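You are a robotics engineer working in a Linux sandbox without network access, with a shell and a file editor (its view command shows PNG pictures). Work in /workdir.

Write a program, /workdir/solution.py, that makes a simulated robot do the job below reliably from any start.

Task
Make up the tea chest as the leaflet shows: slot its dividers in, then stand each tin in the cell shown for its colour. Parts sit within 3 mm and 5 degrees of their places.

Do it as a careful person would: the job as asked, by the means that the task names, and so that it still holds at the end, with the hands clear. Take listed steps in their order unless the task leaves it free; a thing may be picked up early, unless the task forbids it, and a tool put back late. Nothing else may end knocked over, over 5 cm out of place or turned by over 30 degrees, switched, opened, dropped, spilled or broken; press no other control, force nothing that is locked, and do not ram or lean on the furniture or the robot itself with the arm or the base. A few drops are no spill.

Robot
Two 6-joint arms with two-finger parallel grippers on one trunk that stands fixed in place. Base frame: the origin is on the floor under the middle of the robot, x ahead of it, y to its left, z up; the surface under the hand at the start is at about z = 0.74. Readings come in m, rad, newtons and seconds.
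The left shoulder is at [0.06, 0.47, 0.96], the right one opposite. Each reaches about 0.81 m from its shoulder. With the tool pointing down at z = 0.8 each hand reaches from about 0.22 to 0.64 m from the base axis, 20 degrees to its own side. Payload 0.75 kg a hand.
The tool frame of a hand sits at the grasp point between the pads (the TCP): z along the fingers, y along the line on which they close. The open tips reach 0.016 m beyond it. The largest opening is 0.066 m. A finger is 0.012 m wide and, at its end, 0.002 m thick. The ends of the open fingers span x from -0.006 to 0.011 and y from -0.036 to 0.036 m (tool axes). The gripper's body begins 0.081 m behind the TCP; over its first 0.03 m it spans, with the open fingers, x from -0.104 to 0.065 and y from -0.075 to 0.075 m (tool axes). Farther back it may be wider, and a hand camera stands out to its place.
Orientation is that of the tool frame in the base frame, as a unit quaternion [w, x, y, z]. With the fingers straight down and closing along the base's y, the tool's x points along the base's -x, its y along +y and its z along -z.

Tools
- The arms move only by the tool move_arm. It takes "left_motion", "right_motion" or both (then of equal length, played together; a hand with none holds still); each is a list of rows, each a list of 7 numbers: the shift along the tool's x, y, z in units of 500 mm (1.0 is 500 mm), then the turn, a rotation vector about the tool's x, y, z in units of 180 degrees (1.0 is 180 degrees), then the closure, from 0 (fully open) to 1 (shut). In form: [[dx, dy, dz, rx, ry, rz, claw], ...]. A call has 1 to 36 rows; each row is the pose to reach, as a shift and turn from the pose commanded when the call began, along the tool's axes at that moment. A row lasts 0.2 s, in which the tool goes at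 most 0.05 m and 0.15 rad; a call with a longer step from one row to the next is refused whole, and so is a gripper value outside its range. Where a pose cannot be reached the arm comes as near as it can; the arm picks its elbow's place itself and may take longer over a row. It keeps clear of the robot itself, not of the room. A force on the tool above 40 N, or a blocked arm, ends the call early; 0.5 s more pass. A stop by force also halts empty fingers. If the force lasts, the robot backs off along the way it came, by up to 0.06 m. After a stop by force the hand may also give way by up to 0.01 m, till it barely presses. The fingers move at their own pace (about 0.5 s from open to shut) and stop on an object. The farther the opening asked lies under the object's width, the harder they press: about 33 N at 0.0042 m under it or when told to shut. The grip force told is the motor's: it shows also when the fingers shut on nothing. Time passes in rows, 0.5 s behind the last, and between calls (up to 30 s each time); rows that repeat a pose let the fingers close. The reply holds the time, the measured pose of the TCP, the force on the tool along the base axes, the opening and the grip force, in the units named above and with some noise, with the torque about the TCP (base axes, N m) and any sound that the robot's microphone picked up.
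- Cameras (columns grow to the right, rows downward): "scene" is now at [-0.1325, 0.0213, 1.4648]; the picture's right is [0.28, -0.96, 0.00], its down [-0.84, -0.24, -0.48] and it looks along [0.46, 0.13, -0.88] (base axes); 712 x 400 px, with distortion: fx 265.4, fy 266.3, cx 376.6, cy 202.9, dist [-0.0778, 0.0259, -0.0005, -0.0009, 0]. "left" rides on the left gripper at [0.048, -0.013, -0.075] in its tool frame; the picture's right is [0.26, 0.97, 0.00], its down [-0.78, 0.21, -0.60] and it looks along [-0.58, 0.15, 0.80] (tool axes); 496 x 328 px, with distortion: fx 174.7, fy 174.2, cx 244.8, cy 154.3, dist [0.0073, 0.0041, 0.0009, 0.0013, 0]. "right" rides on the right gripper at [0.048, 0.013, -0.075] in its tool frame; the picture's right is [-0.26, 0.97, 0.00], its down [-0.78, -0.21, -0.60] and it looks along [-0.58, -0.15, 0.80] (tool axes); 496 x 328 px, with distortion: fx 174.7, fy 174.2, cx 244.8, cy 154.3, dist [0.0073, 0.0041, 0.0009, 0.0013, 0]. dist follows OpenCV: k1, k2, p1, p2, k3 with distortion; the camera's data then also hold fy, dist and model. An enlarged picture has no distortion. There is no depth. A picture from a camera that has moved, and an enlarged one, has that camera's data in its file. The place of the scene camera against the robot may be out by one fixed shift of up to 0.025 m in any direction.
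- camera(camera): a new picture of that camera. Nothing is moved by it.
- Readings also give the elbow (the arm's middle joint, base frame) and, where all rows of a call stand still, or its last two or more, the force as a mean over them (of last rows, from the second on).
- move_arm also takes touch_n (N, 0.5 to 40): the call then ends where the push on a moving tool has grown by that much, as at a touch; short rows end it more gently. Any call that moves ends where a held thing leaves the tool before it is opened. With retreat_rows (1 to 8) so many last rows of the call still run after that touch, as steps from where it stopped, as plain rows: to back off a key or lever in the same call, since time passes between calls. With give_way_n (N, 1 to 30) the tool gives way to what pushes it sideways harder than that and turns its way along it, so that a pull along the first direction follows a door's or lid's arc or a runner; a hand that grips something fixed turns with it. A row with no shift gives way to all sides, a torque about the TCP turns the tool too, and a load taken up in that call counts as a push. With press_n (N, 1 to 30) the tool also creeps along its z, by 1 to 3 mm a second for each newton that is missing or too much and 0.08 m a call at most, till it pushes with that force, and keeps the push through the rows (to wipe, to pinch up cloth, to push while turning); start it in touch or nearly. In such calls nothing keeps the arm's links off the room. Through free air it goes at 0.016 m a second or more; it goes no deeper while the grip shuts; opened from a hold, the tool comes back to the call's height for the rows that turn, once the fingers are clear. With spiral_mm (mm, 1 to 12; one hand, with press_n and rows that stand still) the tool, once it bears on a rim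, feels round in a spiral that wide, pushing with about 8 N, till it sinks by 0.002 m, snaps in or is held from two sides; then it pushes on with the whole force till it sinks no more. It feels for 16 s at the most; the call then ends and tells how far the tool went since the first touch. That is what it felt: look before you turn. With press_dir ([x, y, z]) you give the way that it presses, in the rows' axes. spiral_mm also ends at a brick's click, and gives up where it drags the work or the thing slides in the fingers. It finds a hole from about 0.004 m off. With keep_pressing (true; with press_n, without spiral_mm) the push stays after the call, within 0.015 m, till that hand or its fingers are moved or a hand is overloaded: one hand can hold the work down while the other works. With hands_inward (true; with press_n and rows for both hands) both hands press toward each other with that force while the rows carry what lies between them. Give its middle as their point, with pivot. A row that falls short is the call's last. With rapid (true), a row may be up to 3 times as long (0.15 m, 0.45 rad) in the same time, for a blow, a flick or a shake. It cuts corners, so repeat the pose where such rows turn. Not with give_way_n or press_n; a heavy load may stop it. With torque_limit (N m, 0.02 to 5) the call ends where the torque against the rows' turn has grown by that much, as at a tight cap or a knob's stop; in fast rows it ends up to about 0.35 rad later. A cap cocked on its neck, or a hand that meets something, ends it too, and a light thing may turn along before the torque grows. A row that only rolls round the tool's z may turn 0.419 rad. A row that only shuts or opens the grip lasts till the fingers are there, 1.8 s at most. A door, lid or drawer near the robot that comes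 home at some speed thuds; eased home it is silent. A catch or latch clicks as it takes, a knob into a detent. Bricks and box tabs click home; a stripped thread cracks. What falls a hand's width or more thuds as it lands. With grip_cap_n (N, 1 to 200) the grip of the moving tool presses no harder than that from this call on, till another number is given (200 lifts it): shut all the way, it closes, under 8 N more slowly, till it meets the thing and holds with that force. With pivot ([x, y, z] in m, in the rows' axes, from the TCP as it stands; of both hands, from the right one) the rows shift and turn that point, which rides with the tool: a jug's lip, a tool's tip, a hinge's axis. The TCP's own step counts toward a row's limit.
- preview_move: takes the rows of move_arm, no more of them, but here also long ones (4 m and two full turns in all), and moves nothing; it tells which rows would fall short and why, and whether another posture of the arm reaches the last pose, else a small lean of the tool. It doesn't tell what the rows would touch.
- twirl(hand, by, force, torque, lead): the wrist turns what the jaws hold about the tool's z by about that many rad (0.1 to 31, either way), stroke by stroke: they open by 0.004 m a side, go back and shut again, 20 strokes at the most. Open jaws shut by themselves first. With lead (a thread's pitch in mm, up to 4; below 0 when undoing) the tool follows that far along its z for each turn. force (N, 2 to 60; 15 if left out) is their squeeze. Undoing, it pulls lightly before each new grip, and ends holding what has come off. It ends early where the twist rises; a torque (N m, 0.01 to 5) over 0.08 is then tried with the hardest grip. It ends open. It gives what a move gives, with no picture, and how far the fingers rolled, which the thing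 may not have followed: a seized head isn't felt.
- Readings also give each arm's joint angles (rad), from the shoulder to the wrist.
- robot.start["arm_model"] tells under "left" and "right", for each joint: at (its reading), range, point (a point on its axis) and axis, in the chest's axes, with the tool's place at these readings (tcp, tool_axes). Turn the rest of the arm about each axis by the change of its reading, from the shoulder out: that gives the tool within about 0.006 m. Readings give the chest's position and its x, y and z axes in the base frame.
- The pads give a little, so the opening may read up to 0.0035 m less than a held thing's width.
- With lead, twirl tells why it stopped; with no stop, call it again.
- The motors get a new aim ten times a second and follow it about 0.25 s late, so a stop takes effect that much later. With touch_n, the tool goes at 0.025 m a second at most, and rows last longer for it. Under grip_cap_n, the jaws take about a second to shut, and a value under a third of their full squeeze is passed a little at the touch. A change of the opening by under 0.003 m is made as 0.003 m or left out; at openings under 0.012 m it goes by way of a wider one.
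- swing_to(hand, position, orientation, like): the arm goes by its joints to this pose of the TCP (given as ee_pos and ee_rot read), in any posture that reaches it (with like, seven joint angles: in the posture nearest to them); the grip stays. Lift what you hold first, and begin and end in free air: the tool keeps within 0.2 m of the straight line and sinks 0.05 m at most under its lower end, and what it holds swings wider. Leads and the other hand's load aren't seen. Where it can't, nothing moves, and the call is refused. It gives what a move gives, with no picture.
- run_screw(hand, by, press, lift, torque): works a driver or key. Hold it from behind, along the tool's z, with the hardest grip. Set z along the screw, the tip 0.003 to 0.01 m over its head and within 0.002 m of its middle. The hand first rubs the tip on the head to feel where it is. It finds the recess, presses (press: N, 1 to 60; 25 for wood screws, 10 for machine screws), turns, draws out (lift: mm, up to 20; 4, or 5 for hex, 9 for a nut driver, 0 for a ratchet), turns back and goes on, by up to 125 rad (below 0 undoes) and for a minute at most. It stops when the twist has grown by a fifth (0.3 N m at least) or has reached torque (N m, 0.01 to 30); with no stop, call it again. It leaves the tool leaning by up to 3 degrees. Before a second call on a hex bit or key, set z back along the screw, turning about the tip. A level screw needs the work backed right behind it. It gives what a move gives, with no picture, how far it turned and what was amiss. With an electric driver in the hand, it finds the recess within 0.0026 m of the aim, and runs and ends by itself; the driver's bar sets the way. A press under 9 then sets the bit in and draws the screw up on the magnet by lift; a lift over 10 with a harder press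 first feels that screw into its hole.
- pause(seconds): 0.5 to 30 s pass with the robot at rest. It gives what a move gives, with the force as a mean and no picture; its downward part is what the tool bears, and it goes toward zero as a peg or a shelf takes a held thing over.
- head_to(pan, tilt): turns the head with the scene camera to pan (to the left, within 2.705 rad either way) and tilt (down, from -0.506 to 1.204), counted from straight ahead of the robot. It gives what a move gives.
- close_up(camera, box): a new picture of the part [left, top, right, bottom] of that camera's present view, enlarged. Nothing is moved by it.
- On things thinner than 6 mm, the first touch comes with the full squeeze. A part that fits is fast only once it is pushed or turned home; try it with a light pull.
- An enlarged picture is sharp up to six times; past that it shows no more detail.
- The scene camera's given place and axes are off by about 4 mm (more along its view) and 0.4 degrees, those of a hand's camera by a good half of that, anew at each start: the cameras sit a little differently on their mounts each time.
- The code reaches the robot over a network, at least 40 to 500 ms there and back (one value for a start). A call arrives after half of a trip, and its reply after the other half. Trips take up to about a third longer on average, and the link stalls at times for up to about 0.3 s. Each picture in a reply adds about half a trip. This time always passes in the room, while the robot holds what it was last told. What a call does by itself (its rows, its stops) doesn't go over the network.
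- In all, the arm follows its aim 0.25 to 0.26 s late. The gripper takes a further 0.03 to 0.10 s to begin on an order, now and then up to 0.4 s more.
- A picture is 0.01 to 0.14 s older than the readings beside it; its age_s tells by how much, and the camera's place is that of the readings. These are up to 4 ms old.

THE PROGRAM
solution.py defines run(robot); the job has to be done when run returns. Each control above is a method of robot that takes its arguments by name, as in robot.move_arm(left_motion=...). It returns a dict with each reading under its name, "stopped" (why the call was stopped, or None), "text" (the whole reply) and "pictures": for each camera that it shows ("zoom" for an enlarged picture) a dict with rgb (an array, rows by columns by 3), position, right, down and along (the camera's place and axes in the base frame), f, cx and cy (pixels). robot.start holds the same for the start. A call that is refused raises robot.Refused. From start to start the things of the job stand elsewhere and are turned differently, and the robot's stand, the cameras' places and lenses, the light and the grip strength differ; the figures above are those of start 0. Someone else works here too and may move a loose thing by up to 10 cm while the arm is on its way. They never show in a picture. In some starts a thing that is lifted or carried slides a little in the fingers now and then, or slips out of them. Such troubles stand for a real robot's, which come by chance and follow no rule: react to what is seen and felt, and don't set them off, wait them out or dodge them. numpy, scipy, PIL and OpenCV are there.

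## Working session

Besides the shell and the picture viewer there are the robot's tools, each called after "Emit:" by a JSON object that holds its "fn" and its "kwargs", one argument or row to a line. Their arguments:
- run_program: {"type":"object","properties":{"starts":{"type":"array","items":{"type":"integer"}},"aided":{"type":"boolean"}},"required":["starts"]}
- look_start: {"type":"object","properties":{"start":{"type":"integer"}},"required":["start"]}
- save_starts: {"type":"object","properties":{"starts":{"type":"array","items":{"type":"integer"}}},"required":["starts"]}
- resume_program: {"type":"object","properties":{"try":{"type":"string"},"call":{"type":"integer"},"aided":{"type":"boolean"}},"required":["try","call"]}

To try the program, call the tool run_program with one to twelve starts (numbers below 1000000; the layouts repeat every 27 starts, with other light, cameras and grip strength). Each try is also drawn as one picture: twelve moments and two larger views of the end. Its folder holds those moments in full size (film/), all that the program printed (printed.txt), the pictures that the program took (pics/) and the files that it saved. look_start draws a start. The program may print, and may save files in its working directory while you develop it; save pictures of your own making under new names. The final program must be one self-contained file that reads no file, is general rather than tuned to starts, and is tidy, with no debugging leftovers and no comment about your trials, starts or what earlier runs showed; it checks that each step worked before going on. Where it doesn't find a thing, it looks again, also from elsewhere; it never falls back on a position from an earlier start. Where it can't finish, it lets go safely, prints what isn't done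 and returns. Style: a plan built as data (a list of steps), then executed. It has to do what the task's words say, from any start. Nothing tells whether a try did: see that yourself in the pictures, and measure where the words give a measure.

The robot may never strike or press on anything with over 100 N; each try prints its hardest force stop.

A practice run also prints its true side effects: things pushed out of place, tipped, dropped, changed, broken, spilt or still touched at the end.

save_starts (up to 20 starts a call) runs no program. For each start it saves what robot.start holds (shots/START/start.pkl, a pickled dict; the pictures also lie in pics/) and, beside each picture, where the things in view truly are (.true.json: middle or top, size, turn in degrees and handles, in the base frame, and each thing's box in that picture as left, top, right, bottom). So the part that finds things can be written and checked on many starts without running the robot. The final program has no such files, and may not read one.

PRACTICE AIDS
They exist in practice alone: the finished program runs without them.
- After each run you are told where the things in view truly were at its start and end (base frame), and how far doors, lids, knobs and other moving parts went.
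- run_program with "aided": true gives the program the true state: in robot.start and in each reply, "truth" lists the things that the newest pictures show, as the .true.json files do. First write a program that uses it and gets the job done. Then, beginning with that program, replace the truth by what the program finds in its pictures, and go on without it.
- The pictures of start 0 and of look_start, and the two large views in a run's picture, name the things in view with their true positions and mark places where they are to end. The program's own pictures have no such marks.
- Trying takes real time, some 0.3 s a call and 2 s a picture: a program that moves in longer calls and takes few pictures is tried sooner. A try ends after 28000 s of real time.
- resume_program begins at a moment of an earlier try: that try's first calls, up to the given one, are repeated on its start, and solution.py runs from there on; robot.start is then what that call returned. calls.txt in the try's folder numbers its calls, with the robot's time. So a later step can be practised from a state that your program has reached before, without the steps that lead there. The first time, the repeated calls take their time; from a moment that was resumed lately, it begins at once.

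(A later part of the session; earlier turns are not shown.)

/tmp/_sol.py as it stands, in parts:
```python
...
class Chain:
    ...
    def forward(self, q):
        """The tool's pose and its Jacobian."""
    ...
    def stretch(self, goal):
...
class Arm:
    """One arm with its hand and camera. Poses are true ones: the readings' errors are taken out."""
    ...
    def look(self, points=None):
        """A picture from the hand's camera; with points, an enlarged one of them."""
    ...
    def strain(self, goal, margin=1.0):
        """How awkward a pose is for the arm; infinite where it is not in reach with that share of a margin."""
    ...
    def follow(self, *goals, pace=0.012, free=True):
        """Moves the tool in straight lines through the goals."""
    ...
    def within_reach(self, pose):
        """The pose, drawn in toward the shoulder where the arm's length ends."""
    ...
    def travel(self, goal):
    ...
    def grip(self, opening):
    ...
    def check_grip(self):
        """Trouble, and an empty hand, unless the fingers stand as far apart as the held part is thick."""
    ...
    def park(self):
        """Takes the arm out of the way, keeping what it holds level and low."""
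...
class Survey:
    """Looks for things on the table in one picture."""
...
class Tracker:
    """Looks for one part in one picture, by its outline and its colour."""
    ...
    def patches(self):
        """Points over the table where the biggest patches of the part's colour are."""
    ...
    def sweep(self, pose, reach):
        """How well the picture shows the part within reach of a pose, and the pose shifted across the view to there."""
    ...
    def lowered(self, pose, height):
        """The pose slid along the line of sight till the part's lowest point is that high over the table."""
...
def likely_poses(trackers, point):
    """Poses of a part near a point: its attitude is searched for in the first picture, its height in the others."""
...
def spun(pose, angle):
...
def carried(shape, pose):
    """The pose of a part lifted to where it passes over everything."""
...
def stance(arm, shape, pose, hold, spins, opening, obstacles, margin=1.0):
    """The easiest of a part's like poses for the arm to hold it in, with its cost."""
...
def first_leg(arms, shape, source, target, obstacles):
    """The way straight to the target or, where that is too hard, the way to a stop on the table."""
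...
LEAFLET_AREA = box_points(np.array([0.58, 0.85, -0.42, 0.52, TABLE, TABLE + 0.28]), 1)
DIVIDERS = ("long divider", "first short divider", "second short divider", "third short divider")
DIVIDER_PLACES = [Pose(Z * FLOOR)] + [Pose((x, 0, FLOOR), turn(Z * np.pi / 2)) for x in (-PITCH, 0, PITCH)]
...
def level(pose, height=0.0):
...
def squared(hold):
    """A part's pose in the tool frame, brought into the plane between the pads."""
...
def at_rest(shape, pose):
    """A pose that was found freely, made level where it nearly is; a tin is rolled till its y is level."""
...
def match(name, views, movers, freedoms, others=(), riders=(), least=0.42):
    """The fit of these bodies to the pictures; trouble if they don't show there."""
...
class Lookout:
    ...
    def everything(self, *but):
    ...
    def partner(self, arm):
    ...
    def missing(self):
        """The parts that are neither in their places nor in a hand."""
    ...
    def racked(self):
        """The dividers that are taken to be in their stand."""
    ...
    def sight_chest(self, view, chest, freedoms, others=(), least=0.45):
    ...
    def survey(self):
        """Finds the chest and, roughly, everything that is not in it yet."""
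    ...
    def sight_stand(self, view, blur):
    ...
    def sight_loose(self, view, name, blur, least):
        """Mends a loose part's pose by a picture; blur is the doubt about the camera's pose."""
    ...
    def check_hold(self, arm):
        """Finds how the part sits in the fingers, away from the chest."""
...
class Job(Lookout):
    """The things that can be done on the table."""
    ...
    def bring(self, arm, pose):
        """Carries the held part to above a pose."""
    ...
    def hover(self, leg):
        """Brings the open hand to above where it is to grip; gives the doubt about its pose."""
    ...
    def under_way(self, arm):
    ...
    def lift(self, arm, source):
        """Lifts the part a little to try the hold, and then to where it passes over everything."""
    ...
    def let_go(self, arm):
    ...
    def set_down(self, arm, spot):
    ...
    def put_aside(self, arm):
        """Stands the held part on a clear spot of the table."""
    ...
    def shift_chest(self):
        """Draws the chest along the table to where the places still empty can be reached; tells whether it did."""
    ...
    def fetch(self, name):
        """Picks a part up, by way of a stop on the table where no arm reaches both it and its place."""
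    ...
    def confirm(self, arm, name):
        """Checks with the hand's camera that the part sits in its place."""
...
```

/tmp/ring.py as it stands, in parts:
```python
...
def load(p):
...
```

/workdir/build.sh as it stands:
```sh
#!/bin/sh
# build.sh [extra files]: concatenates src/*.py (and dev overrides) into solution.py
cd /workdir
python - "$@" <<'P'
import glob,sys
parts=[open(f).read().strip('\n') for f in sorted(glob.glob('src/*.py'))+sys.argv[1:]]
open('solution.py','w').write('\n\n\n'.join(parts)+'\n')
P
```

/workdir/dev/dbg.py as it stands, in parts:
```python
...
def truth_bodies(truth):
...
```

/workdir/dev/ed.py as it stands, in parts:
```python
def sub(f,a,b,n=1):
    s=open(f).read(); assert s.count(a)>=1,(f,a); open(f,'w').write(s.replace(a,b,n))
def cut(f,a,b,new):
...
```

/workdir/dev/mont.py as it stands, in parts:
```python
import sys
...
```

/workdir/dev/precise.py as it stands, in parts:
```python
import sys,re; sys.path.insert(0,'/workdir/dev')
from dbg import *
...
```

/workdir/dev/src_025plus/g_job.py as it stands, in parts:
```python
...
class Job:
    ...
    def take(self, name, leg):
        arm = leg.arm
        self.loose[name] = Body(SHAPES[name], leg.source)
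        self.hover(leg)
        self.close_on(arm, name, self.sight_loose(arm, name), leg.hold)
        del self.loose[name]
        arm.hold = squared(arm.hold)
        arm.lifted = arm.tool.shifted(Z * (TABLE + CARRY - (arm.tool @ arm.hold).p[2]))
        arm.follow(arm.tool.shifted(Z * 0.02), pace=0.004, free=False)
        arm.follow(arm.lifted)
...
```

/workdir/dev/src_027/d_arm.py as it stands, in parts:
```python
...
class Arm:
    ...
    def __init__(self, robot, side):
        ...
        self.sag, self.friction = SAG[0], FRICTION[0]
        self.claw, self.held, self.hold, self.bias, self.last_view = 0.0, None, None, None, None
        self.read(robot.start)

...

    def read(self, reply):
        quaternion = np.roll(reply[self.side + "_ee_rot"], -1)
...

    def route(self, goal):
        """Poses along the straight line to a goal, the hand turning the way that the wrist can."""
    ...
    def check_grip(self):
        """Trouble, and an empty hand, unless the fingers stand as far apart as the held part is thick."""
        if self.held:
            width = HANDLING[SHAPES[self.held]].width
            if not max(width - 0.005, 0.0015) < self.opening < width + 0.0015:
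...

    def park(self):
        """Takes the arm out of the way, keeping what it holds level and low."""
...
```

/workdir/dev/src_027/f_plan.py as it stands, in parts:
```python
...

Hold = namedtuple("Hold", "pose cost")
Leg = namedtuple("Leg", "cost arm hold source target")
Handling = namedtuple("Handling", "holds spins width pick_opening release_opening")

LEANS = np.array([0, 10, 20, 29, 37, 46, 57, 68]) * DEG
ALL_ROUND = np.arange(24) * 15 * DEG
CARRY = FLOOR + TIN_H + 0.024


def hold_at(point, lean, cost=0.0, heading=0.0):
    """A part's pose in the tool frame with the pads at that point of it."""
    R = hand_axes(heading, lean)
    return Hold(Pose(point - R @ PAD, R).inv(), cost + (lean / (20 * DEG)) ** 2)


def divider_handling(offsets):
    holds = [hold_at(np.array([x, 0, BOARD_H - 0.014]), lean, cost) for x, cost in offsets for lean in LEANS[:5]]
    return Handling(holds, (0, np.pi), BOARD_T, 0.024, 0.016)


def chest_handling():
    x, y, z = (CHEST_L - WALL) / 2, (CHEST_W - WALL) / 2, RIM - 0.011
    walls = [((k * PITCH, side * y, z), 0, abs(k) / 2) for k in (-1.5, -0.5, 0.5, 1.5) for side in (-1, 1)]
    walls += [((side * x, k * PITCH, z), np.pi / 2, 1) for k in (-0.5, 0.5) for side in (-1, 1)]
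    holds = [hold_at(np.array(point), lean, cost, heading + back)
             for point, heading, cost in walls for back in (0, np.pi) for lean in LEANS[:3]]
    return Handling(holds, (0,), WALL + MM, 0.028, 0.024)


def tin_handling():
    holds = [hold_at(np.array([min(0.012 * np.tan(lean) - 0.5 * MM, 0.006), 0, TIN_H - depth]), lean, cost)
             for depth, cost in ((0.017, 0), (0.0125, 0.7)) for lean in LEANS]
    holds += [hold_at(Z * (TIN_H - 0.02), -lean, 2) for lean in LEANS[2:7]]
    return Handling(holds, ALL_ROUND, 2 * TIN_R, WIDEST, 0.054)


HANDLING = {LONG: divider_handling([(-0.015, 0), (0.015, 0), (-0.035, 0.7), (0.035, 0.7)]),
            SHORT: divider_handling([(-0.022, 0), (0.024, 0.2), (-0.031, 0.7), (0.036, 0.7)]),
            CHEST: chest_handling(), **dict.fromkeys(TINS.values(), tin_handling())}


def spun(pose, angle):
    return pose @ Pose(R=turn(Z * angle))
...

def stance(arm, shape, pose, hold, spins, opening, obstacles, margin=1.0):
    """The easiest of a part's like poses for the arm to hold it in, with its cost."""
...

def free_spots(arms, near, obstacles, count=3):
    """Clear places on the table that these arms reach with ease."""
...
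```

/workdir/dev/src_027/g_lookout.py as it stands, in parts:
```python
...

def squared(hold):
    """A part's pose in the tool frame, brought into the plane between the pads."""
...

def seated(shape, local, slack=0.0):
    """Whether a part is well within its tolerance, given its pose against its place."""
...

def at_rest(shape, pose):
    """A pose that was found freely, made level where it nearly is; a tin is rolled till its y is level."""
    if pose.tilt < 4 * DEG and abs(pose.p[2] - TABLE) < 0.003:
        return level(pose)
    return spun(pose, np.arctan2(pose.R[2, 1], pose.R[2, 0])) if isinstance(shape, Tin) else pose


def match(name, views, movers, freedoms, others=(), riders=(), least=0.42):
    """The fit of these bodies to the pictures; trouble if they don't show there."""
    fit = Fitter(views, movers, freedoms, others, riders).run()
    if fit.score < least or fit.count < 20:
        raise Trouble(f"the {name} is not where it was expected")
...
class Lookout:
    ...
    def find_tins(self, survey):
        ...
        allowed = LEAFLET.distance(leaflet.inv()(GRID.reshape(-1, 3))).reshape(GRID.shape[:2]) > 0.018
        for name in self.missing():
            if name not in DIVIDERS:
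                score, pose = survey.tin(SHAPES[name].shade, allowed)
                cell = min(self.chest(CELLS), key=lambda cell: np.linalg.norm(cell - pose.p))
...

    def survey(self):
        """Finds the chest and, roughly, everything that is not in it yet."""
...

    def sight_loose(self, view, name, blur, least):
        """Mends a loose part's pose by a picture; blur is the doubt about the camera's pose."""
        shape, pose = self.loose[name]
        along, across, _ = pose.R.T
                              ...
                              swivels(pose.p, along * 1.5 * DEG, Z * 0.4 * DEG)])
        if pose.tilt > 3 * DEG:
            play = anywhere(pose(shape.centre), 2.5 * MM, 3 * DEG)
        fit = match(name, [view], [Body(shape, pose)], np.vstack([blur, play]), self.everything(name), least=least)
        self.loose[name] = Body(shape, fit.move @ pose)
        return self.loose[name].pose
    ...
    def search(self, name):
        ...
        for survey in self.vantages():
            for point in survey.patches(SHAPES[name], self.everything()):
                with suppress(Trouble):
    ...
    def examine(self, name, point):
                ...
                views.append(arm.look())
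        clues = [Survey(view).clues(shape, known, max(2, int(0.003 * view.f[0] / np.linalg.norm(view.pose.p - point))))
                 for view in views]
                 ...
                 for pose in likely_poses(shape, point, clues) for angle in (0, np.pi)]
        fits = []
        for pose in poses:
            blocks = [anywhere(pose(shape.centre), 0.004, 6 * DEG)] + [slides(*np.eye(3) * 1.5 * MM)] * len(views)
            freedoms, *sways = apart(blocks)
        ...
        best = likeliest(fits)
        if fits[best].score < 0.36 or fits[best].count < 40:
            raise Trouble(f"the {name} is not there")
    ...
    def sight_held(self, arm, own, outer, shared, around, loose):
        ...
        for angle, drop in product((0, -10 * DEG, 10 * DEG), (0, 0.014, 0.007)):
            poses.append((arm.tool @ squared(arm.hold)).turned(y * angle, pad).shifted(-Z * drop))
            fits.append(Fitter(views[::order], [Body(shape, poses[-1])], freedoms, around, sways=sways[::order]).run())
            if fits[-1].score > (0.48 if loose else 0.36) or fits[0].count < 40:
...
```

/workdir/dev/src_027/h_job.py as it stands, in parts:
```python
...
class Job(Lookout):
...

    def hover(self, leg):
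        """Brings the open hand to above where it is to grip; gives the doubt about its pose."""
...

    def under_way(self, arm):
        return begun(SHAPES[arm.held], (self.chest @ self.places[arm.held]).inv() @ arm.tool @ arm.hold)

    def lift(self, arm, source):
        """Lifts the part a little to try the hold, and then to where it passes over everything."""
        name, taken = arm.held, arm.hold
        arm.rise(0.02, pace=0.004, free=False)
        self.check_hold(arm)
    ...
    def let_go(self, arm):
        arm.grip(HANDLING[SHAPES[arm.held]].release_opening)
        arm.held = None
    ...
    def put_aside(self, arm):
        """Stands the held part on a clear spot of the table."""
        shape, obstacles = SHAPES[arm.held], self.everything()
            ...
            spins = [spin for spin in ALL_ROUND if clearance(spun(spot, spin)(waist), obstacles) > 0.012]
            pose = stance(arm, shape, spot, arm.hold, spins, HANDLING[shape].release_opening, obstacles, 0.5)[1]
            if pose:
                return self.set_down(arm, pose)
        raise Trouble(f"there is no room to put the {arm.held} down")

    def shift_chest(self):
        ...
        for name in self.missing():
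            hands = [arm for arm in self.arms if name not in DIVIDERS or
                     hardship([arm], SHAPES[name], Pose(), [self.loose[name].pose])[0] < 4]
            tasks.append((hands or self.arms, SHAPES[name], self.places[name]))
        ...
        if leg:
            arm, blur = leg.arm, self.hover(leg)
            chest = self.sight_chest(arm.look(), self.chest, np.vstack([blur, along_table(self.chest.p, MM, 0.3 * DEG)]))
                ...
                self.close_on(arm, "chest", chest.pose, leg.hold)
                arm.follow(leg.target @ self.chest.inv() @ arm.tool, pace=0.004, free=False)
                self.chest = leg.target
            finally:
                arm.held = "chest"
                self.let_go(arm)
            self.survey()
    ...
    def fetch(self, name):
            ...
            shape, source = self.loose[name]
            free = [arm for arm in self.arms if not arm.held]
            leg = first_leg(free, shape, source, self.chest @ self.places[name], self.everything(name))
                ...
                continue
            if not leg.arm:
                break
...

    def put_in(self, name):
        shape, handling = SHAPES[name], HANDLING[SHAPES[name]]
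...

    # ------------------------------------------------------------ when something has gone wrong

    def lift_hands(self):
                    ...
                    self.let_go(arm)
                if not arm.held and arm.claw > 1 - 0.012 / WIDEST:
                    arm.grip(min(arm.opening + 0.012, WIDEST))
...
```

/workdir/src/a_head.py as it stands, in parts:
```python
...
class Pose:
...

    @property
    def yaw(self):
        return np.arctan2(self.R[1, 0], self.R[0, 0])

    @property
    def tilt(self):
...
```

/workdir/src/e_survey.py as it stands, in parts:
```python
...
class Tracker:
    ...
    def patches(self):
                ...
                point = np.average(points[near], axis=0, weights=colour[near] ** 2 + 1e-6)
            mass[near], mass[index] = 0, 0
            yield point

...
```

```bash
cd /workdir; cat > /tmp/e2.py <<'E'
import sys; sys.path.insert(0,'/workdir/dev')
from ed import *
sub(E,"            mass[near], mass[index] = 0, 0\n","            mass[near] = mass[index] = colour[near] = 0\n")

# ---- lookout
cut(G,'def squared(hold):','def seated','''def squared(shape, hold):
    """A part's pose in the tool frame, brought square between the pads."""
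    across = hold.R[:, np.abs(hold.R[1]).argmax()]
    hold = hold.turned(np.cross(across, Y) * np.sign(across[1]), PAD)
    return hold.shifted(-Y * hold(shape.centre)[1])


''')
cut(G,'def at_rest','def match','''def at_rest(shape, pose):
    """A pose that was found freely, laid on the table where it nearly is; a tilted tin is rolled till its y is level."""
    if isinstance(shape, Tin) and abs(pose.R[2, 2]) < 0.98:
        pose = spun(pose, np.arctan2(pose.R[2, 1], pose.R[2, 0]))
    upward = pose.R[:, np.abs(pose.R[2]).argmax()]
    laid = pose.turned(np.cross(upward, Z) * np.sign(upward[2]), pose(shape.centre))
    height = laid(shape.hull)[:, 2].min() - TABLE
    return laid.shifted(-Z * height) if abs(height) < 0.004 and abs(upward[2]) > np.cos(4 * DEG) else pose


''')
cut(G,'''        for name in self.missing():
            if name not in DIVIDERS:
                score, pose = survey.tin''','    def survey(self):','''        for name in set(self.missing()) - set(DIVIDERS):
            shape, tracker = SHAPES[name], Tracker(survey, SHAPES[name])
            colour, pose = survey.tin(shape.shade, allowed)
            score, pose = tracker.sweep(pose, 0.035)
            if name in self.loose and tracker.sweep(self.loose[name].pose, 0.003).score > score - 0.05 or colour < 0.15:
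                continue
            pose, sunk = tracker.lowered(pose, 0), tracker.lowered(pose, FLOOR)
            cell = min(self.chest(CELLS), key=lambda cell: np.linalg.norm(cell - sunk.p)) + Z * FLOOR
            self.loose[name] = Body(shape, Pose(cell) if np.linalg.norm(cell - sunk.p) < PITCH / 2 else pose)

''')
sub(G,'''    def sight_loose(self, view, name, blur, least):
        """Mends a loose part's pose by a picture; blur is the doubt about the camera's pose."""
''','''    def sight_loose(self, view, name, blur, least, hands=()):
        """Mends a loose part's pose by a picture; blur is the doubt about the camera's pose."""
''')
sub(G,'''        if pose.tilt > 3 * DEG:
            play = anywhere(pose(shape.centre), 2.5 * MM, 3 * DEG)
        fit = match(name, [view], [Body(shape, pose)], np.vstack([blur, play]), self.everything(name), least=least)
''','''        if pose.tilt > 3 * DEG or pose.p[2] > TABLE + FLOOR + 0.005:
            play = anywhere(pose(shape.centre), 2 * MM, 2 * DEG)
        around = [*self.everything(name), *hands]
        fit = match(name, [view], [Body(shape, pose)], np.vstack([blur, play]), around, least=least)
''')
sub(G,'survey.patches(SHAPES[name], self.everything()):','Tracker(survey, SHAPES[name], self.everything()).patches():')
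cut(G,'        clues = [Survey(view).clues','        fits = []','''        poses = likely_poses([Tracker(Survey(view), shape, known) for view in views], point)
        poses += [pose.turned(pose.R[:, 0] * np.pi, pose(shape.centre)) for pose in poses]
''')
sub(G,"blocks = [anywhere(pose(shape.centre), 0.004, 6 * DEG)]","blocks = [anywhere(pose(shape.centre), 0.003, 5 * DEG)]")
sub(G,"if fits[best].score < 0.36 or fits[best].count < 40:","if fits[best].score < 0.4 or fits[best].count < 40:")
sub(G,'''            poses.append((arm.tool @ squared(arm.hold)).turned(y * angle, pad).shifted(-Z * drop))
''','''            poses.append(arm.tool @ squared(shape, arm.hold.turned(Y * angle, PAD).shifted(-drop * arm.tool.R[2])))
''')

# ---- arm
sub(D,"        self.claw, self.held, self.hold, self.bias, self.last_view = 0.0, None, None, None, None\n",
"""        self.claw, self.bias, self.last_view = 0.0, None, None
        self.held, self.hold, self.width, self.source = None, None, None, None
""")
cut(D,'''        if self.held:
            width = HANDLING''','    def park','''        if self.held and not max(self.width - 0.005, 0.0015) < self.opening < self.width + 0.0015:
            name, self.held = self.held, None
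            raise Trouble(f"the {name} is not in the fingers")

''')
sub(D,'''    def route(self, goal):''','''    def back_off(self, by):
        self.follow(self.within_reach(self.tool @ Pose(-Z * by)), pace=0.006, free=False)

    def route(self, goal):''')
sub(D,'''    def read(self, reply):''','''    @property
    def hand(self):
        return Body(hand_shape(self.opening), self.tool)

    def read(self, reply):''')

# ---- plan
cut(P,'Hold = namedtuple','def spun','''Hold = namedtuple("Hold", "pose cost")

# An arm's way with a part; it closes in with the fingers that far open, from the side that back points to.
Leg = namedtuple("Leg", "cost arm hold source target opening back", defaults=[None] * 6)

# The holds in which a part is put in, those that only get it up from where it fell, the turns about its z that
# leave it alike, and how much the fingers open to let it go.
Handling = namedtuple("Handling", "holds makeshifts spins play")

LEANS = np.array([0, 10, 20, 29, 37, 46]) * DEG
ALL_ROUND = np.arange(24) * 15 * DEG
CARRY = FLOOR + TIN_H + 0.024
MEETING = np.array([0.35, 0, TABLE + 0.23])
ATTITUDES = Rotation.from_quat(np.random.default_rng(0).normal(size=(4000, 4))).as_matrix()


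def hold_with(point, axes, cost):
    """A part's pose in the tool frame, with the pads at that point of it and the tool's axes as given."""
    return Hold(Pose(point - axes @ PAD, axes).inv(), cost)


def hold_at(point, lean, cost=0.0, heading=0.0):
    return hold_with(np.array(point), hand_axes(heading, lean), cost + (lean / (20 * DEG)) ** 2)


def divider_handling(shape, offsets):
    holds = [hold_at((x, 0, BOARD_H - 0.014), lean, cost) for x, cost in offsets for lean in LEANS[:5]]
    end, spots = shape.length / 2 - 0.012, [-0.082, -0.034, -0.022, 0.022, 0.034, 0.082]
    spots = [x for x in spots if abs(x) < end]
    borders = [((x, 0, z), inward) for x in spots for z, inward in ((BOARD_H - 0.012, 0), (0.012, np.pi))]
    borders += [((-side * end, 0, BOARD_H / 2), side * np.pi / 2) for side in (-1, 1)]
    by_faces = [hold_with(np.array(point), hand_axes(0, inward + lean), 1 + 2 * lean ** 2)
                for point, inward in borders for lean in np.arange(-2, 3) * 25 * DEG]
    by_edges = [hold_with(np.array([x, depth, BOARD_H / 2]), turn(X * np.pi / 2) @ hand_axes(heading, lean),
                          cost + 10 * abs(x) + 12 * lean ** 2)
                for x in spots for depth, cost in ((0.004, 1), (-MM, 2)) for heading in (0, np.pi)
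                for lean in np.arange(-3, 4) * 12 * DEG]
    return Handling(holds, by_faces + by_edges, (0, np.pi), 0.012)


def chest_handling():
    x, y, z = (CHEST_L - WALL) / 2, (CHEST_W - WALL) / 2, RIM - 0.011
    walls = [((k * PITCH, side * y, z), 0, abs(k) / 2) for k in (-1.5, -0.5, 0.5, 1.5) for side in (-1, 1)]
    walls += [((side * x, k * PITCH, z), np.pi / 2, 1) for k in (-0.5, 0.5) for side in (-1, 1)]
    holds = [hold_at(point, lean, cost, heading + back)
             for point, heading, cost in walls for back in (0, np.pi) for lean in LEANS[:3]]
    return Handling(holds, [], (0,), 0.015)


def tin_handling():
    holds = [hold_at((min(0.012 * np.tan(lean) - 0.5 * MM, 0.006), 0, TIN_H - depth), lean, cost)
             for depth, cost in ((0.017, 0), (0.0125, 0.7)) for lean in LEANS]
    makeshifts = [hold_with(np.array([0.004 * np.sin(lean), 0, height]), hand_axes(0, lean), 1 + cost)
                  for height, cost in ((0.016, 0), (0.028, 0.3), (0.05, 1)) for lean in wrap(ALL_ROUND)
                  if abs(lean) > 80 * DEG or height > 0.02 and abs(lean) > 40 * DEG]
    return Handling(holds, makeshifts, ALL_ROUND, 0.009)


HANDLING = {LONG: divider_handling(LONG, [(-0.015, 0), (0.015, 0), (-0.035, 0.7), (0.035, 0.7)]),
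            SHORT: divider_handling(SHORT, [(-0.022, 0), (0.024, 0.2), (-0.031, 0.7), (0.036, 0.7)]),
            CHEST: chest_handling(), **dict.fromkeys(TINS.values(), tin_handling())}


def span(shape, hold):
    """How far apart the fingers stand on a part that is held so."""
    return WALL + MM if shape is CHEST else np.ptp(shape.hull @ hold.R[1, np.abs(hold.R[1]).argmax()]
                                                   * np.eye(3)[np.abs(hold.R[1]).argmax()])


''')
cut(P,'def span','def spun','''def span(shape, hold):
    """How far apart the fingers stand on a part that is held so."""
    return WALL + MM if shape is CHEST else np.ptp(shape.hull[:, np.abs(hold.R[1]).argmax()])


''')
cut(P,'def stance','def free_spots','''def stance(arm, shape, pose, hold, obstacles, opening=None, margin=1.0, spins=None):
    """The easiest of a part's like poses for the arm to hold it in, with its cost."""
    best, points = (np.inf, None), hand_points(opening or span(shape, hold) + HANDLING[shape].play)
    options = [spun(pose, spin) for spin in (HANDLING[shape].spins if spins is None else spins)]
    for option in sorted(options, key=lambda option: arm.chain.stretch(option @ hold.inv())):
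        low, high = option @ hold.inv(), carried(shape, option) @ hold.inv()
        cost = arm.strain(high, margin) if abs(low.R[2, 1]) < 0.2 and low.R[2, 2] < -0.55 else np.inf
        if cost < best[0] and np.isfinite(arm.strain(low, margin)):
            room = min(clearance(tool(points), obstacles) for tool in (low, high)) + 0.003 * (1 - margin)
            if room > MM and cost + 4 * MM / room < best[0]:
                best = cost + 4 * MM / room, option
    return best


def best_leg(arms, shape, source, target, obstacles, contents=()):
    """The easiest way for one arm to take an upright part, with its contents, from source to target."""
    handling, best = HANDLING[shape], Leg(np.inf)
    in_cell = isinstance(shape, Tin) and FLOOR / 2 < source.p[2] - TABLE < RIM - 0.01
    opening = min(span(shape, handling.holds[0].pose) + (handling.play if in_cell else 0.021), WIDEST)
    for hold in sorted(handling.holds, key=lambda hold: hold.cost):
        if contents and clearance((source @ hold.pose.inv())(hand_points(opening)), contents) < 0.003:
            continue
        for arm in arms:
            if hold.cost < best.cost:
                taking, start = stance(arm, shape, source, hold.pose, obstacles, opening)
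                if hold.cost + taking < best.cost:
                    leaving, end = stance(arm, shape, target, hold.pose, obstacles)
                    if hold.cost + taking + leaving < best.cost:
                        best = Leg(hold.cost + taking + leaving, arm, hold.pose, start, end, opening, Z)
    return best


def head_on_room(tool, opening, obstacles):
    """The least room that the hand has while it closes in along its fingers."""
    points = hand_points(opening)
    return min(clearance(tool(points - Z * back), obstacles) for back in (0.004, 0.02, 0.045, 0.08))


def meeting(giver, taker, shape, hold, target, obstacles):
    """The pose in which one hand best holds a part up for the other, and that one's leg from there."""
    handling, part = HANDLING[shape], Pose(MEETING)
    opening = min(span(shape, handling.holds[0].pose) + 0.021, WIDEST)
    giving, pairs = [Body(hand_shape(span(shape, hold) + handling.play), part @ hold.inv())], []
    for own in handling.holds:
        rooms = [(head_on_room(spun(part, spin) @ own.pose.inv(), opening, giving), spin) for spin in handling.spins]
        if max(rooms)[0] > 0.007:
            onward = min(stance(taker, shape, target, own.pose, obstacles)[0], 12)
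            pairs += [(own.cost + onward + 0.04 / room, own.pose, spin) for room, spin in rooms if room > 0.007]
    best = None, Leg(np.inf)
    for cost, own, spin in sorted(pairs, key=lambda pair: pair[0])[:10]:
        tools = {giver: hold.inv(), taker: spun(Pose(), spin) @ own.inv()}
        astray = sum(np.linalg.norm(ATTITUDES @ (tool(arm.chain.wrist) - shape.centre)
                                    - [-0.03, 0.25 * arm.chain.shoulder[1], 0.15], axis=1) ** 2 for arm, tool in tools.items())
        for k in np.argsort(astray)[:12]:
            offer = Pose(MEETING - ATTITUDES[k] @ shape.centre, ATTITUDES[k])
            total = cost + 50 * astray[k] + sum(arm.strain(offer @ tool @ Pose(-Z * back)) / 2
                                                for arm, tool in tools.items() for back in (0, 0.1))
            if total < best[1].cost:
                best = offer, Leg(total, taker, own, spun(offer, spin), target, opening, -(offer @ tools[taker]).R[:, 2])
    return best


def rescue_leg(arms, shape, source, target, obstacles):
    """The easiest way to get a part up from however it lies, in a hold from which it can go on."""
    handling, options = HANDLING[shape], []
    for hold, spin in product(handling.holds + handling.makeshifts, handling.spins):
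        part = spun(source, spin)
        tool, opening = part @ hold.pose.inv(), span(shape, hold.pose) + 0.013
        if tool.R[2, 2] < -np.cos(52 * DEG) and tool(hand_points(opening))[:, 2].min() > TABLE - 0.003:
            room = head_on_room(tool, opening, obstacles)
            for arm in arms if room > MM else ():
                cost = max(arm.strain(pose) for pose in (tool, tool @ Pose(-Z * 0.07), tool.shifted(Z * 0.07)))
                cost += hold.cost + 4 * MM / room + 4 * tool.R[2, 1] ** 2
                options.append(Leg(cost, arm, hold.pose, part, target, opening, -tool.R[:, 2]))
    best, onwards = Leg(np.inf), {}
    for leg in sorted(options, key=lambda leg: leg.cost):
        if leg.cost < best.cost and (leg.arm, leg.hold) not in onwards and len(onwards) < 30:
            onward = stance(leg.arm, shape, target, leg.hold, obstacles)[0]
            if onward == np.inf and isinstance(shape, Tin) and any(leg.hold is hold.pose for hold in handling.holds):
                onward = 8.0
            for taker in arms:
                if onward == np.inf and taker is not leg.arm:
                    onward = meeting(leg.arm, taker, shape, leg.hold, target, obstacles)[1].cost
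            onwards[leg.arm, leg.hold] = onward
            best = min(best, leg._replace(cost=leg.cost + onward / 3), key=lambda leg: leg.cost)
    return best


''')

# ---- job
cut(H,'    def hover(self, leg):','    def under_way','''    def hover(self, shape, leg):
        """Brings the open hand to where it is to close in from."""
        arm, goal = leg.arm, leg.source @ leg.hold.inv()
        lowest = max(TABLE + CARRY, leg.source(shape.hull)[:, 2].max() + 0.025)
        rise = max(0.055, lowest - goal(hand_points(WIDEST))[:, 2].min())
        arm.claw = 0.0
        self.go(arm, arm.within_reach(goal.shifted(leg.back * rise / leg.back[2])))

    def close_on(self, name, part, leg):
        """Brings the fingers round a part and shuts them."""
        arm, shape, goal = leg.arm, SHAPES[name], part @ leg.hold.inv()
        arm.follow(goal.shifted(leg.back * 0.02), goal.shifted(leg.back * 0.006), pace=0.005)
        arm.follow(goal, pace=0.003, free=leg.back[2] == 1)
        if np.linalg.norm(arm.tool.p - goal.p) > 0.007:
            raise Trouble(f"the fingers did not get round the {name}")
        arm.grip(0.0)
        arm.held, arm.width, arm.source = name, span(shape, leg.hold), part
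        arm.hold = leg.hold if shape is CHEST else squared(shape, arm.tool.inv() @ part)
        arm.check_grip()

    def grasp(self, name, leg, hands=()):
        """Closes in on a part, looking at it twice on the way, and grips it."""
        arm, shape = leg.arm, SHAPES[name]
        self.loose[name] = Body(shape, leg.source)
        view, blur = arm.look(), anywhere(arm.tool.p, 1.2 * MM, 0.3 * DEG)
        if name in self.racked():
            self.sight_stand(view, blur)
        goal = self.sight_loose(view, name, blur, 0.33, hands) @ leg.hold.inv()
        proud = min(((leg.source(shape.hull) - goal(PAD)) @ leg.back).max(), 0.028)
        arm.grip(leg.opening)
        arm.follow(*[goal.shifted(leg.back * gap) for gap in (0.045, proud + 0.012)], pace=0.008)
        self.close_on(name, self.sight_loose(arm.look(), name, blur / 2, 0.33, hands), leg)
        del self.loose[name]

    def take(self, name, leg):
        """Grips a part, and lifts it unless it only has to be set right."""
        self.hover(SHAPES[name], leg)
        self.grasp(name, leg)
        if not self.under_way(leg.arm):
            self.lift(leg.arm)

    def hand_over(self, giver, offer, leg):
        """Passes the held part to the other hand in the air."""
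        name, taker = giver.held, leg.arm
        giver.rise(max(MEETING[2] - giver.tool.p[2], 0.01))
        giver.travel(offer @ giver.hold.inv())
        self.check_hold(giver)
        leg = leg._replace(source=giver.tool @ giver.hold @ offer.inv() @ leg.source)
        goal, taker.claw = leg.source @ leg.hold.inv(), 0.0
        taker.travel(goal.shifted(leg.back * 0.12))
        taker.follow(goal.shifted(leg.back * 0.065))
        try:
            self.grasp(name, leg, [giver.hand])
        finally:
            self.loose.pop(name, None)
            spare = giver if taker.held else taker
            spare.held = None
            spare.grip(WIDEST if spare is taker else giver.width + HANDLING[SHAPES[name]].play)
            spare.back_off(0.08)
        giver.park()
        self.check_hold(taker)

''')
cut(H,'    def lift(self, arm, source):','        arm.rise(0.02','''    def lift(self, arm):
        """Lifts the part a little to try the hold, and then to where it passes over everything."""
        name, taken, source = arm.held, arm.hold, arm.source
''')
sub(H,"arm.grip(HANDLING[SHAPES[arm.held]].release_opening)","arm.grip(arm.width + HANDLING[SHAPES[arm.held]].play)")
sub(H,'''        """Stands the held part on a clear spot of the table."""''','''        """Stands the held part on a clear spot of the table or, where its hold forbids that, lays it back."""''')
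sub(H,"stance(arm, shape, spot, arm.hold, spins, HANDLING[shape].release_opening, obstacles, 0.5)[1]","stance(arm, shape, spot, arm.hold, obstacles, margin=0.5, spins=spins)[1]")
sub(H,'''        raise Trouble(f"there is no room to put the {arm.held} down")
''','''        if arm.source(shape.hull)[:, 2].min() > TABLE + CARRY:
            raise Trouble(f"there is no room to put the {arm.held} down")
        self.set_down(arm, arm.source)
''')
sub(H,'''            hands = [arm for arm in self.arms if name not in DIVIDERS or
''','''            hands = [arm for arm in self.arms if name not in self.racked() or
''')
cut(H,'            arm, blur = leg.arm, self.hover(leg)','                arm.follow(leg.target','''            arm = leg.arm
            self.hover(CHEST, leg)
            doubt = np.vstack([anywhere(arm.tool.p, 1.2 * MM, 0.3 * DEG), along_table(self.chest.p, MM, 0.3 * DEG)])
            chest = self.sight_chest(arm.look(), self.chest, doubt).pose
            arm.grip(leg.opening)
            try:
                self.close_on("chest", chest, leg)
''')
sub(H,'''                arm.held = "chest"
''','''                arm.held, arm.width = "chest", WALL
''')
cut(H,'            free = [arm for arm in self.arms if not arm.held]','            if not leg.arm:','''            errand = (self.arms, shape, source, self.chest @ self.places[name], self.everything(name))
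            leg = Leg(np.inf)
            if source.tilt < 8 * DEG:
                leg = first_leg(*errand)
                if attempt == 0 and leg.cost > 14 and self.shift_chest():
                    continue
            if not leg.arm:
                leg = rescue_leg(*errand)
''')
cut(H,'    def put_in(self, name):','    # ------------------------------------------------------------ when something','''    def line_up(self, arm, place):
        """Brings the held part to above its place, by way of the other hand if need be; gives the arm and the pose."""
        name, shape, obstacles = arm.held, SHAPES[arm.held], self.everything()
        for _ in range(3):
            target = stance(arm, shape, place, arm.hold, obstacles, margin=0.2)[1]
            if target:
                self.bring(arm, target)
                return arm, target
            offer, leg = meeting(arm, self.partner(arm), shape, arm.hold, place, obstacles)
            if not leg.arm:
                break
            self.hand_over(arm, offer, leg)
            arm = leg.arm
        self.put_aside(arm)
        raise Trouble(f"the {name} cannot go in as it was held")

    def put_in(self, name):
        arm = next((arm for arm in self.arms if arm.held == name), None) or self.fetch(name)
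        if name in self.fitted:
            return
        place = self.chest @ self.places[name]
        if self.under_way(arm):
            spin = (place.inv() @ arm.tool @ arm.hold).yaw
            target = spun(place, np.pi * round(spin / np.pi) if name in DIVIDERS else spin)
        else:
            arm, target = self.line_up(arm, place)
        (self.slot if name in DIVIDERS else self.lower)(arm, self.chest.inv() @ target)
        self.let_go(arm)
        self.confirm(arm, name)

''')
sub(H,'''                if not arm.held and arm.claw > 1 - 0.012 / WIDEST:''','''                if not arm.held and arm.claw == 1:''')
E
python /tmp/e2.py && ./build.sh dev/trace.py && python -c "import solution" && grep -n "release_opening\|pick_opening\|squared(\|\.width" src/*.py | cut -c1-150
```

```text
src/d_arm.py:89:        self.held, self.hold, self.width, self.source = None, None, None, None
src/d_arm.py:228:        if self.held and not max(self.width - 0.005, 0.0015) < self.opening < self.width + 0.0015:
src/g_lookout.py:20:def squared(shape, hold):
src/g_lookout.py:322:            poses.append(arm.tool @ squared(shape, arm.hold.turned(Y * angle, PAD).shifted(-drop * arm.tool.R[2])))
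src/h_job.py:38:        arm.held, arm.width, arm.source = name, span(shape, leg.hold), part
src/h_job.py:39:        arm.hold = leg.hold if shape is CHEST else squared(shape, arm.tool.inv() @ part)
src/h_job.py:79:            spare.grip(WIDEST if spare is taker else giver.width + HANDLING[SHAPES[name]].play)
src/h_job.py:99:        arm.grip(arm.width + HANDLING[SHAPES[arm.held]].play)
src/h_job.py:150:                arm.held, arm.width = "chest", WALL
```

```bash
cd /workdir; python - <<'E'
import sys; sys.path.insert(0,'/workdir/dev')
from ed import *
sub(H,"            errand = (self.arms, shape, source,","            free = [arm for arm in self.arms if not arm.held]\n            errand = (free, shape, source,")
sub(H,"            if not leg.arm:\n                break\n            self.hand_over","            if not leg.arm or leg.arm.held:\n                break\n            self.hand_over")
E
cat > dev/plantest.py <<'E'
"""offline: rescue planning on random fallen poses, with the kinematics of the hand-over played through"""
exec(open('/workdir/dev/dbg.py').read())
import time,types
def fake(start):
    s=pickle.load(open(f'/workdir/shots/{start}/start.pkl','rb'))
    rb=types.SimpleNamespace(start=s); job=Job(rb)
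    tr={}
    for f in glob.glob(f'/workdir/shots/{start}/pics/*.true.json'):
        j=json.load(open(f)); 
        for t in (j if isinstance(j,list) else j.get('things',[])): tr[(t['name'],tuple(t['centre']))]=t
    B=truth_bodies(list(tr.values())); return job,B
PATH=[]
def send(s,aims):
    prev=s.chain.forward(s.aim)[0]
    for a in aims:
        t=s.chain.forward(a)[0]; d,an=prev.gap(t); prev=t
        low=t(hand_points(.05))[:,2].min()
        if s.held: low=min(low,(t@s.hold)(SHAPES[s.held].hull)[:,2].min())
        PATH.append((s.side,d,an,np.minimum(a-s.chain.limits[:,0],s.chain.limits[:,1]-a).min(),a[4],np.abs(a-s.aim).max(),low-TABLE,t)); s.aim=a
    s.q=s.aim; s.resting=False
Arm.send=send; Arm.play=lambda s,path,free=True: s.send(list(path)); Arm.pin=lambda s,p:None
def stat(tag):
    a=np.array([p[1:7] for p in PATH]); PATH.clear()
    bad=a[:,0].max()>.05 or a[:,1].max()>.145 or a[:,2].min()<0 or a[:,3].min()<.1 or a[:,4].max()>.25 or a[:,5].min()<.075
    return f' [{tag} step {a[:,0].max():.3f} {a[:,1].max():.2f} lim {a[:,2].min():.2f} q4 {a[:,3].min():.2f} dq {a[:,4].max():.2f} low {a[:,5].min():.3f}]' if bad else ''
kind=sys.argv[1]; rng=np.random.default_rng(int(sys.argv[2])); N=int(sys.argv[3]); ok=0
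for n in range(N):
    st=rng.choice([0,2,4,5,6,8,9,10,12,13,14,15]); job,B=fake(st)
    chest=B['chest'].pose; name={'tin':'black tin','up':'black tin','short':'first short divider','long':'long divider'}[kind]; shape=SHAPES[name]
    obst=[b for k,b in B.items() if k not in('black','long') and 'short' not in k]+[PLATE]
    place=chest@(Pose(CELLS[rng.integers(8)]+Z*FLOOR) if isinstance(shape,Tin) else DIVIDER_PLACES[DIVIDERS.index(name)])
    a0=B['black' if isinstance(shape,Tin) else 'stand'].pose.p if ('black' in B and 'stand' in B) else chest.p
    while True:
        c=a0+rng.random()*(chest.p-a0)+np.r_[rng.normal(0,.05,2),0]
        R=turn(Z*rng.random()*7)@turn(X*np.pi/2*(2 if kind=='up' else rng.choice([-1,1])))
        src=Pose(c-R@shape.centre,R); src=at_rest(shape,src.shifted(Z*(TABLE-src(shape.hull)[:,2].min())))
        pts=np.vstack([src(shape.hull),src(shape.skin[:,0])])+Z*.005
        if clearance(pts,obst)>0 and c[0]>.2: break
    gap=min(b.shape.distance(b.pose.inv()(pts)).min() for b in obst)
    t=time.time(); leg=rescue_leg(job.arms,shape,src,place,obst); t=time.time()-t
    line=f'{st:2d} at {c[:2]*1e3} gap {gap*1e3:3.0f} t {t:.1f} '
    if leg.arm:
        arm=leg.arm; tool=leg.source@leg.hold.inv(); job.loose={'leaflet':Body(LEAFLET,on_table(2,0))}; job.chest=chest
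        line+=f'{arm.side[0]} cost {leg.cost:.1f} tilt {np.degrees(np.arccos(leg.back[2])):.0f} roll {np.degrees(np.arcsin(tool.R[2,1])):.0f} grip {leg.hold.inv()(PAD)*1e3}'
        try:
            for a in job.arms: a.park()
            PATH.clear(); job.hover(shape,leg); line+=stat('hover'); arm.follow(tool); arm.held,arm.hold=name,leg.hold; arm.rise(.1); PATH.clear()
            if stance(arm,shape,place,leg.hold,obst)[1] is None:
                offer,l2=meeting(arm,job.partner(arm),shape,leg.hold,place,obst)
                if l2.arm:
                    arm.rise(max(MEETING[2]-arm.tool.p[2],.01)); arm.travel(offer@arm.hold.inv()); line+=f' meet {l2.cost:.1f}'+stat('offer')
                    g=l2.source@l2.hold.inv(); tk=l2.arm; tk.travel(g.shifted(l2.back*.12)); 
                    room=min(clearance(p[7](hand_points(.06)),[arm.hand,Body(shape,offer)]) for p in PATH); line+=stat('taker')+(f' room {room:.3f}' if room<.02 else '')
                    tk.follow(g); tk.held,tk.hold=name,l2.hold; arm.held=None; arm.back_off(.08); PATH.clear(); arm.park()
                    room=min(clearance(p[7](hand_points(.06)),[tk.hand,Body(shape,offer)]) for p in PATH); line+=stat('park')+(f' room {room:.3f}' if room<.02 else '')
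                    tg=stance(tk,shape,place,tk.hold,obst,margin=.2)[1]
                    if tg: job.bring(tk,tg); line+=stat('bring')
                    else: line+=' noplace'
                else: line+=' aside'
            ok+=1
        except Trouble as e: line+=f' TROUBLE {e}'
    else: line+='NONE'
    print(line,flush=True)
print(ok,N)
E
python dev/plantest.py tin 0 14
```

```text
14 at [445.22 -70.87] gap  14 t 14.1 r cost 3.8 tilt 15 roll 0 grip [-3.86  0.   28.  ] meet 6.7
14 at [ 512.67 -111.06] gap  70 t 34.5 r cost 3.4 tilt 21 roll 15 grip [ 3.86  0.   16.  ] meet 4.7
10 at [380.07 -60.92] gap  16 t 18.2 r cost 3.0 tilt 0 roll 0 grip [-4.  0. 16.] meet 3.5
 6 at [331.66 -43.37] gap  23 t 47.8 r cost 3.4 tilt 0 roll -0 grip [ 4.  0. 16.] meet 6.1
 2 at [359.21  74.58] gap   9 t 36.2 r cost 5.2 tilt 21 roll -15 grip [-3.86  0.   28.  ] meet 5.2
 0 at [ 386.68 -140.51] gap   1 t 17.7 r cost 6.6 tilt 21 roll -15 grip [-3.86  0.   50.  ] meet 11.0
15 at [ 626.6  -132.24] gap  91 t 17.6 r cost 5.3 tilt 30 roll -30 grip [ 4.  0. 16.] meet 3.2
 0 at [ 394.22 -190.84] gap  25 t 40.6 r cost 4.5 tilt 0 roll -0 grip [ 4.  0. 16.] meet 8.9
 5 at [518.57  -9.15] gap  21 t 17.5 l cost 5.1 tilt 30 roll -0 grip [ 3.46  0.   16.  ] meet 7.6
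 6 at [290.36  14.8 ] gap  48 t 42.7 l cost 3.4 tilt 0 roll 0 grip [-4.  0. 16.] meet 5.5
 9 at [ 224.34 -230.16] gap  14 t 6.8 r cost 2.7 tilt 45 roll -0 grip [ 2.83  0.   28.  ]
 6 at [312.92 -63.51] gap  27 t 43.6 r cost 3.5 tilt 0 roll -0 grip [-4.  0. 16.] meet 6.2
 0 at [ 356.14 -171.98] gap  42 t 28.1 r cost 4.2 tilt 15 roll 0 grip [-3.86  0.   16.  ] meet 8.6
12 at [273.27 302.88] gap  70 t 35.6 l cost 3.9 tilt 47 roll 15 grip [ 2.83  0.   28.  ]
14 14
```

```bash
cd /workdir; python - <<'E'
import sys; sys.path.insert(0,'/workdir/dev')
from ed import *
sub(P,"if leg.cost < best.cost and (leg.arm, leg.hold) not in onwards and len(onwards) < 30:","if leg.cost + 3 < best.cost and (leg.arm, leg.hold) not in tried and len(tried) < 30:\n            tried.add((leg.arm, leg.hold))")
sub(P,"            onwards[leg.arm, leg.hold] = onward\n","")
sub(P,"best, onwards = Leg(np.inf), {}","best, tried = Leg(np.inf), set()")
E
(python dev/plantest.py short 0 20 > /tmp/s.txt &  python dev/plantest.py long 0 14 > /tmp/l.txt; python dev/plantest.py up 0 5 > /tmp/u.txt; wait); cat /tmp/s.txt /tmp/l.txt /tmp/u.txt
```

```text
14 at [372.22  95.72] gap  10 t 1.0 l cost 7.2 tilt 12 roll -0 grip [-34.  -1.  20.] meet 3.2
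 0 at [447.3   60.35] gap  19 t 0.1 NONE
10 at [396.38 275.61] gap   1 t 15.7 l cost 9.0 tilt 0 roll -0 grip [-34.  -1.  20.] meet 15.3 noplace
 5 at [408.19 220.99] gap  39 t 1.2 l cost 6.2 tilt 0 roll 0 grip [22. -1. 20.] meet 7.4
10 at [279.89 288.15] gap  39 t 16.2 l cost 9.0 tilt 0 roll 0 grip [-22.  -1.  20.] meet 15.7 noplace
13 at [354.06 113.26] gap   5 t 1.0 l cost 5.9 tilt 0 roll 0 grip [22. -1. 20.] meet 6.6
 0 at [451.19  90.98] gap  28 t 12.8 l cost 9.3 tilt 0 roll 0 grip [-34.  -1.  20.] meet 15.7 noplace
 2 at [454.38 554.81] gap  28 t 18.6 l cost 9.1 tilt 0 roll 0 grip [34. -1. 20.] meet 15.8 noplace
 8 at [354.25 174.78] gap  10 t 1.0 l cost 5.2 tilt 0 roll -0 grip [-22.  -1.  20.] meet 4.4
14 at [373.56  60.41] gap   1 t 1.0 l cost 10.4 tilt 24 roll -0 grip [34. -1. 20.] meet 3.7
15 at [541.   250.42] gap  14 t 13.4 l cost 9.0 tilt 0 roll 0 grip [-34.  -1.  20.] meet 15.7 noplace
14 at [237.75  63.58] gap   8 t 0.9 l cost 7.6 tilt 12 roll 0 grip [22. -1. 20.] meet 6.7
 2 at [571.15 295.42] gap   6 t 15.2 l cost 9.3 tilt 0 roll 0 grip [-34.  -1.  20.] meet 15.7 noplace
 0 at [438.65 120.52] gap  33 t 13.5 l cost 8.9 tilt 0 roll -0 grip [34. -1. 20.] meet 15.5 noplace
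 0 at [384.67  94.74] gap  36 t 18.2 l cost 9.0 tilt 0 roll -0 grip [-34.  -1.  20.] meet 15.3 noplace
15 at [512.05 228.31] gap   7 t 7.7 l cost 9.1 tilt 0 roll -0 grip [34. -1. 20.] meet 15.5 noplace
10 at [359.87 283.94] gap  29 t 7.6 l cost 8.8 tilt 0 roll 0 grip [-34.  -1.  20.] meet 15.3 noplace
10 at [344.97 229.72] gap   1 t 1.6 l cost 10.0 tilt 12 roll -0 grip [-34.  -1.  20.] meet 14.7 noplace
15 at [541.58 263.51] gap   1 t 3.9 l cost 9.6 tilt 0 roll -0 grip [-22.  -1.  20.] meet 15.7 noplace
14 at [380.02  85.22] gap  13 t 0.9 l cost 5.2 tilt 0 roll -0 grip [-22.  -1.  20.] meet 4.2
19 20
14 at [313.93 255.24] gap  31 t 1.2 l cost 5.3 tilt 0 roll 0 grip [22. -1. 20.] meet 4.9
14 at [289.76  72.39] gap  16 t 1.1 l cost 7.0 tilt 12 roll -0 grip [-82.  -1.  20.] meet 3.2
 9 at [220.89 278.78] gap   6 t 0.2 NONE
 2 at [463.77 297.17] gap   1 t 4.4 l cost 9.6 tilt 0 roll 0 grip [82. -1. 20.] meet 16.0 noplace
13 at [431.37 148.72] gap   1 t 1.2 l cost 5.7 tilt 0 roll -0 grip [-22.  -1.  20.] meet 6.0
 0 at [384.67  94.74] gap  22 t 1.3 l cost 5.9 tilt 0 roll 0 grip [22. -1. 20.] meet 6.3
15 at [538.09 193.82] gap   2 t 1.3 l cost 6.9 tilt 0 roll 0 grip [-34.  -1.  20.] meet 8.8
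10 at [522.87 334.07] gap  19 t 1.3 l cost 6.2 tilt 0 roll 0 grip [22. -1. 20.] meet 7.5
 2 at [443.84 305.23] gap  18 t 8.9 l cost 9.3 tilt 0 roll 0 grip [-82.  -1.  20.] meet 15.3 noplace
15 at [496.82 132.42] gap   5 t 2.8 l cost 9.0 tilt 0 roll 0 grip [82. -1. 20.] meet 9.7
13 at [316.03 191.67] gap   6 t 1.1 l cost 7.5 tilt 12 roll -0 grip [82. -1. 20.] meet 6.3
10 at [451.62 488.54] gap  32 t 1.2 l cost 5.7 tilt 0 roll 0 grip [-22.  -1.  20.] meet 6.3
 9 at [248.21 284.17] gap  19 t 1.0 l cost 7.2 tilt 0 roll -0 grip [-82.  -1.  20.] meet 8.9
 2 at [638.76 376.48] gap   1 t 7.8 l cost 10.8 tilt 12 roll -0 grip [34. -1. 20.] meet 15.5 noplace
13 14
14 at [445.22 -70.87] gap  31 t 5.6 r cost 4.3 tilt 30 roll -0 grip [-2.  0. 16.] meet 8.5
10 at [470.22 -79.73] gap  27 t 5.0 r cost 4.1 tilt 30 roll -0 grip [-2.  0. 16.] meet 8.0
 5 at [442.79 -63.66] gap  50 t 3.8 r cost 4.3 tilt 15 roll -0 grip [-1.04  0.   16.  ] meet 9.2
 8 at [ 586.   -456.12] gap 121 t 3.9 r cost 4.4 tilt 15 roll 0 grip [-1.04  0.   16.  ] meet 9.5
 5 at [417.43 -59.4 ] gap  26 t 3.9 r cost 4.4 tilt 15 roll 0 grip [-1.04  0.   16.  ] meet 9.7
5 5
```

```bash
cd /workdir; grep -n "def meeting" -A26 src/f_plan.py | cut -c1-140
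```

```text
118:def meeting(giver, taker, shape, hold, target, obstacles):
119-    """The pose in which one hand best holds a part up for the other, and that one's leg from there."""
120-    handling, part = HANDLING[shape], Pose(MEETING)
121-    opening = min(span(shape, handling.holds[0].pose) + 0.021, WIDEST)
122-    giving, pairs = [Body(hand_shape(span(shape, hold) + handling.play), part @ hold.inv())], []
123-    for own in handling.holds:
124-        rooms = [(head_on_room(spun(part, spin) @ own.pose.inv(), opening, giving), spin) for spin in handling.spins]
125-        if max(rooms)[0] > 0.007:
126-            onward = min(stance(taker, shape, target, own.pose, obstacles)[0], 12)
127-            pairs += [(own.cost + onward + 0.04 / room, own.pose, spin) for room, spin in rooms if room > 0.007]
128-    best = None, Leg(np.inf)
129-    for cost, own, spin in sorted(pairs, key=lambda pair: pair[0])[:10]:
130-        tools = {giver: hold.inv(), taker: spun(Pose(), spin) @ own.inv()}
131-        astray = sum(np.linalg.norm(ATTITUDES @ (tool(arm.chain.wrist) - shape.centre)
132-                                    - [-0.03, 0.25 * arm.chain.shoulder[1], 0.15], axis=1) ** 2 for arm, tool in tools.items())
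133-        for k in np.argsort(astray)[:12]:
134-            offer = Pose(MEETING - ATTITUDES[k] @ shape.centre, ATTITUDES[k])
135-            total = cost + 50 * astray[k] + sum(arm.strain(offer @ tool @ Pose(-Z * back)) / 2
136-                                                for arm, tool in tools.items() for back in (0, 0.1))
137-            if total < best[1].cost:
138-                best = offer, Leg(total, taker, own, spun(offer, spin), target, opening, -(offer @ tools[taker]).R[:, 2])
139-    return best
140-
141-
142-def rescue_leg(arms, shape, source, target, obstacles):
143-    """The easiest way to get a part up from however it lies, in a hold from which it can go on."""
144-    handling, options = HANDLING[shape], []
```

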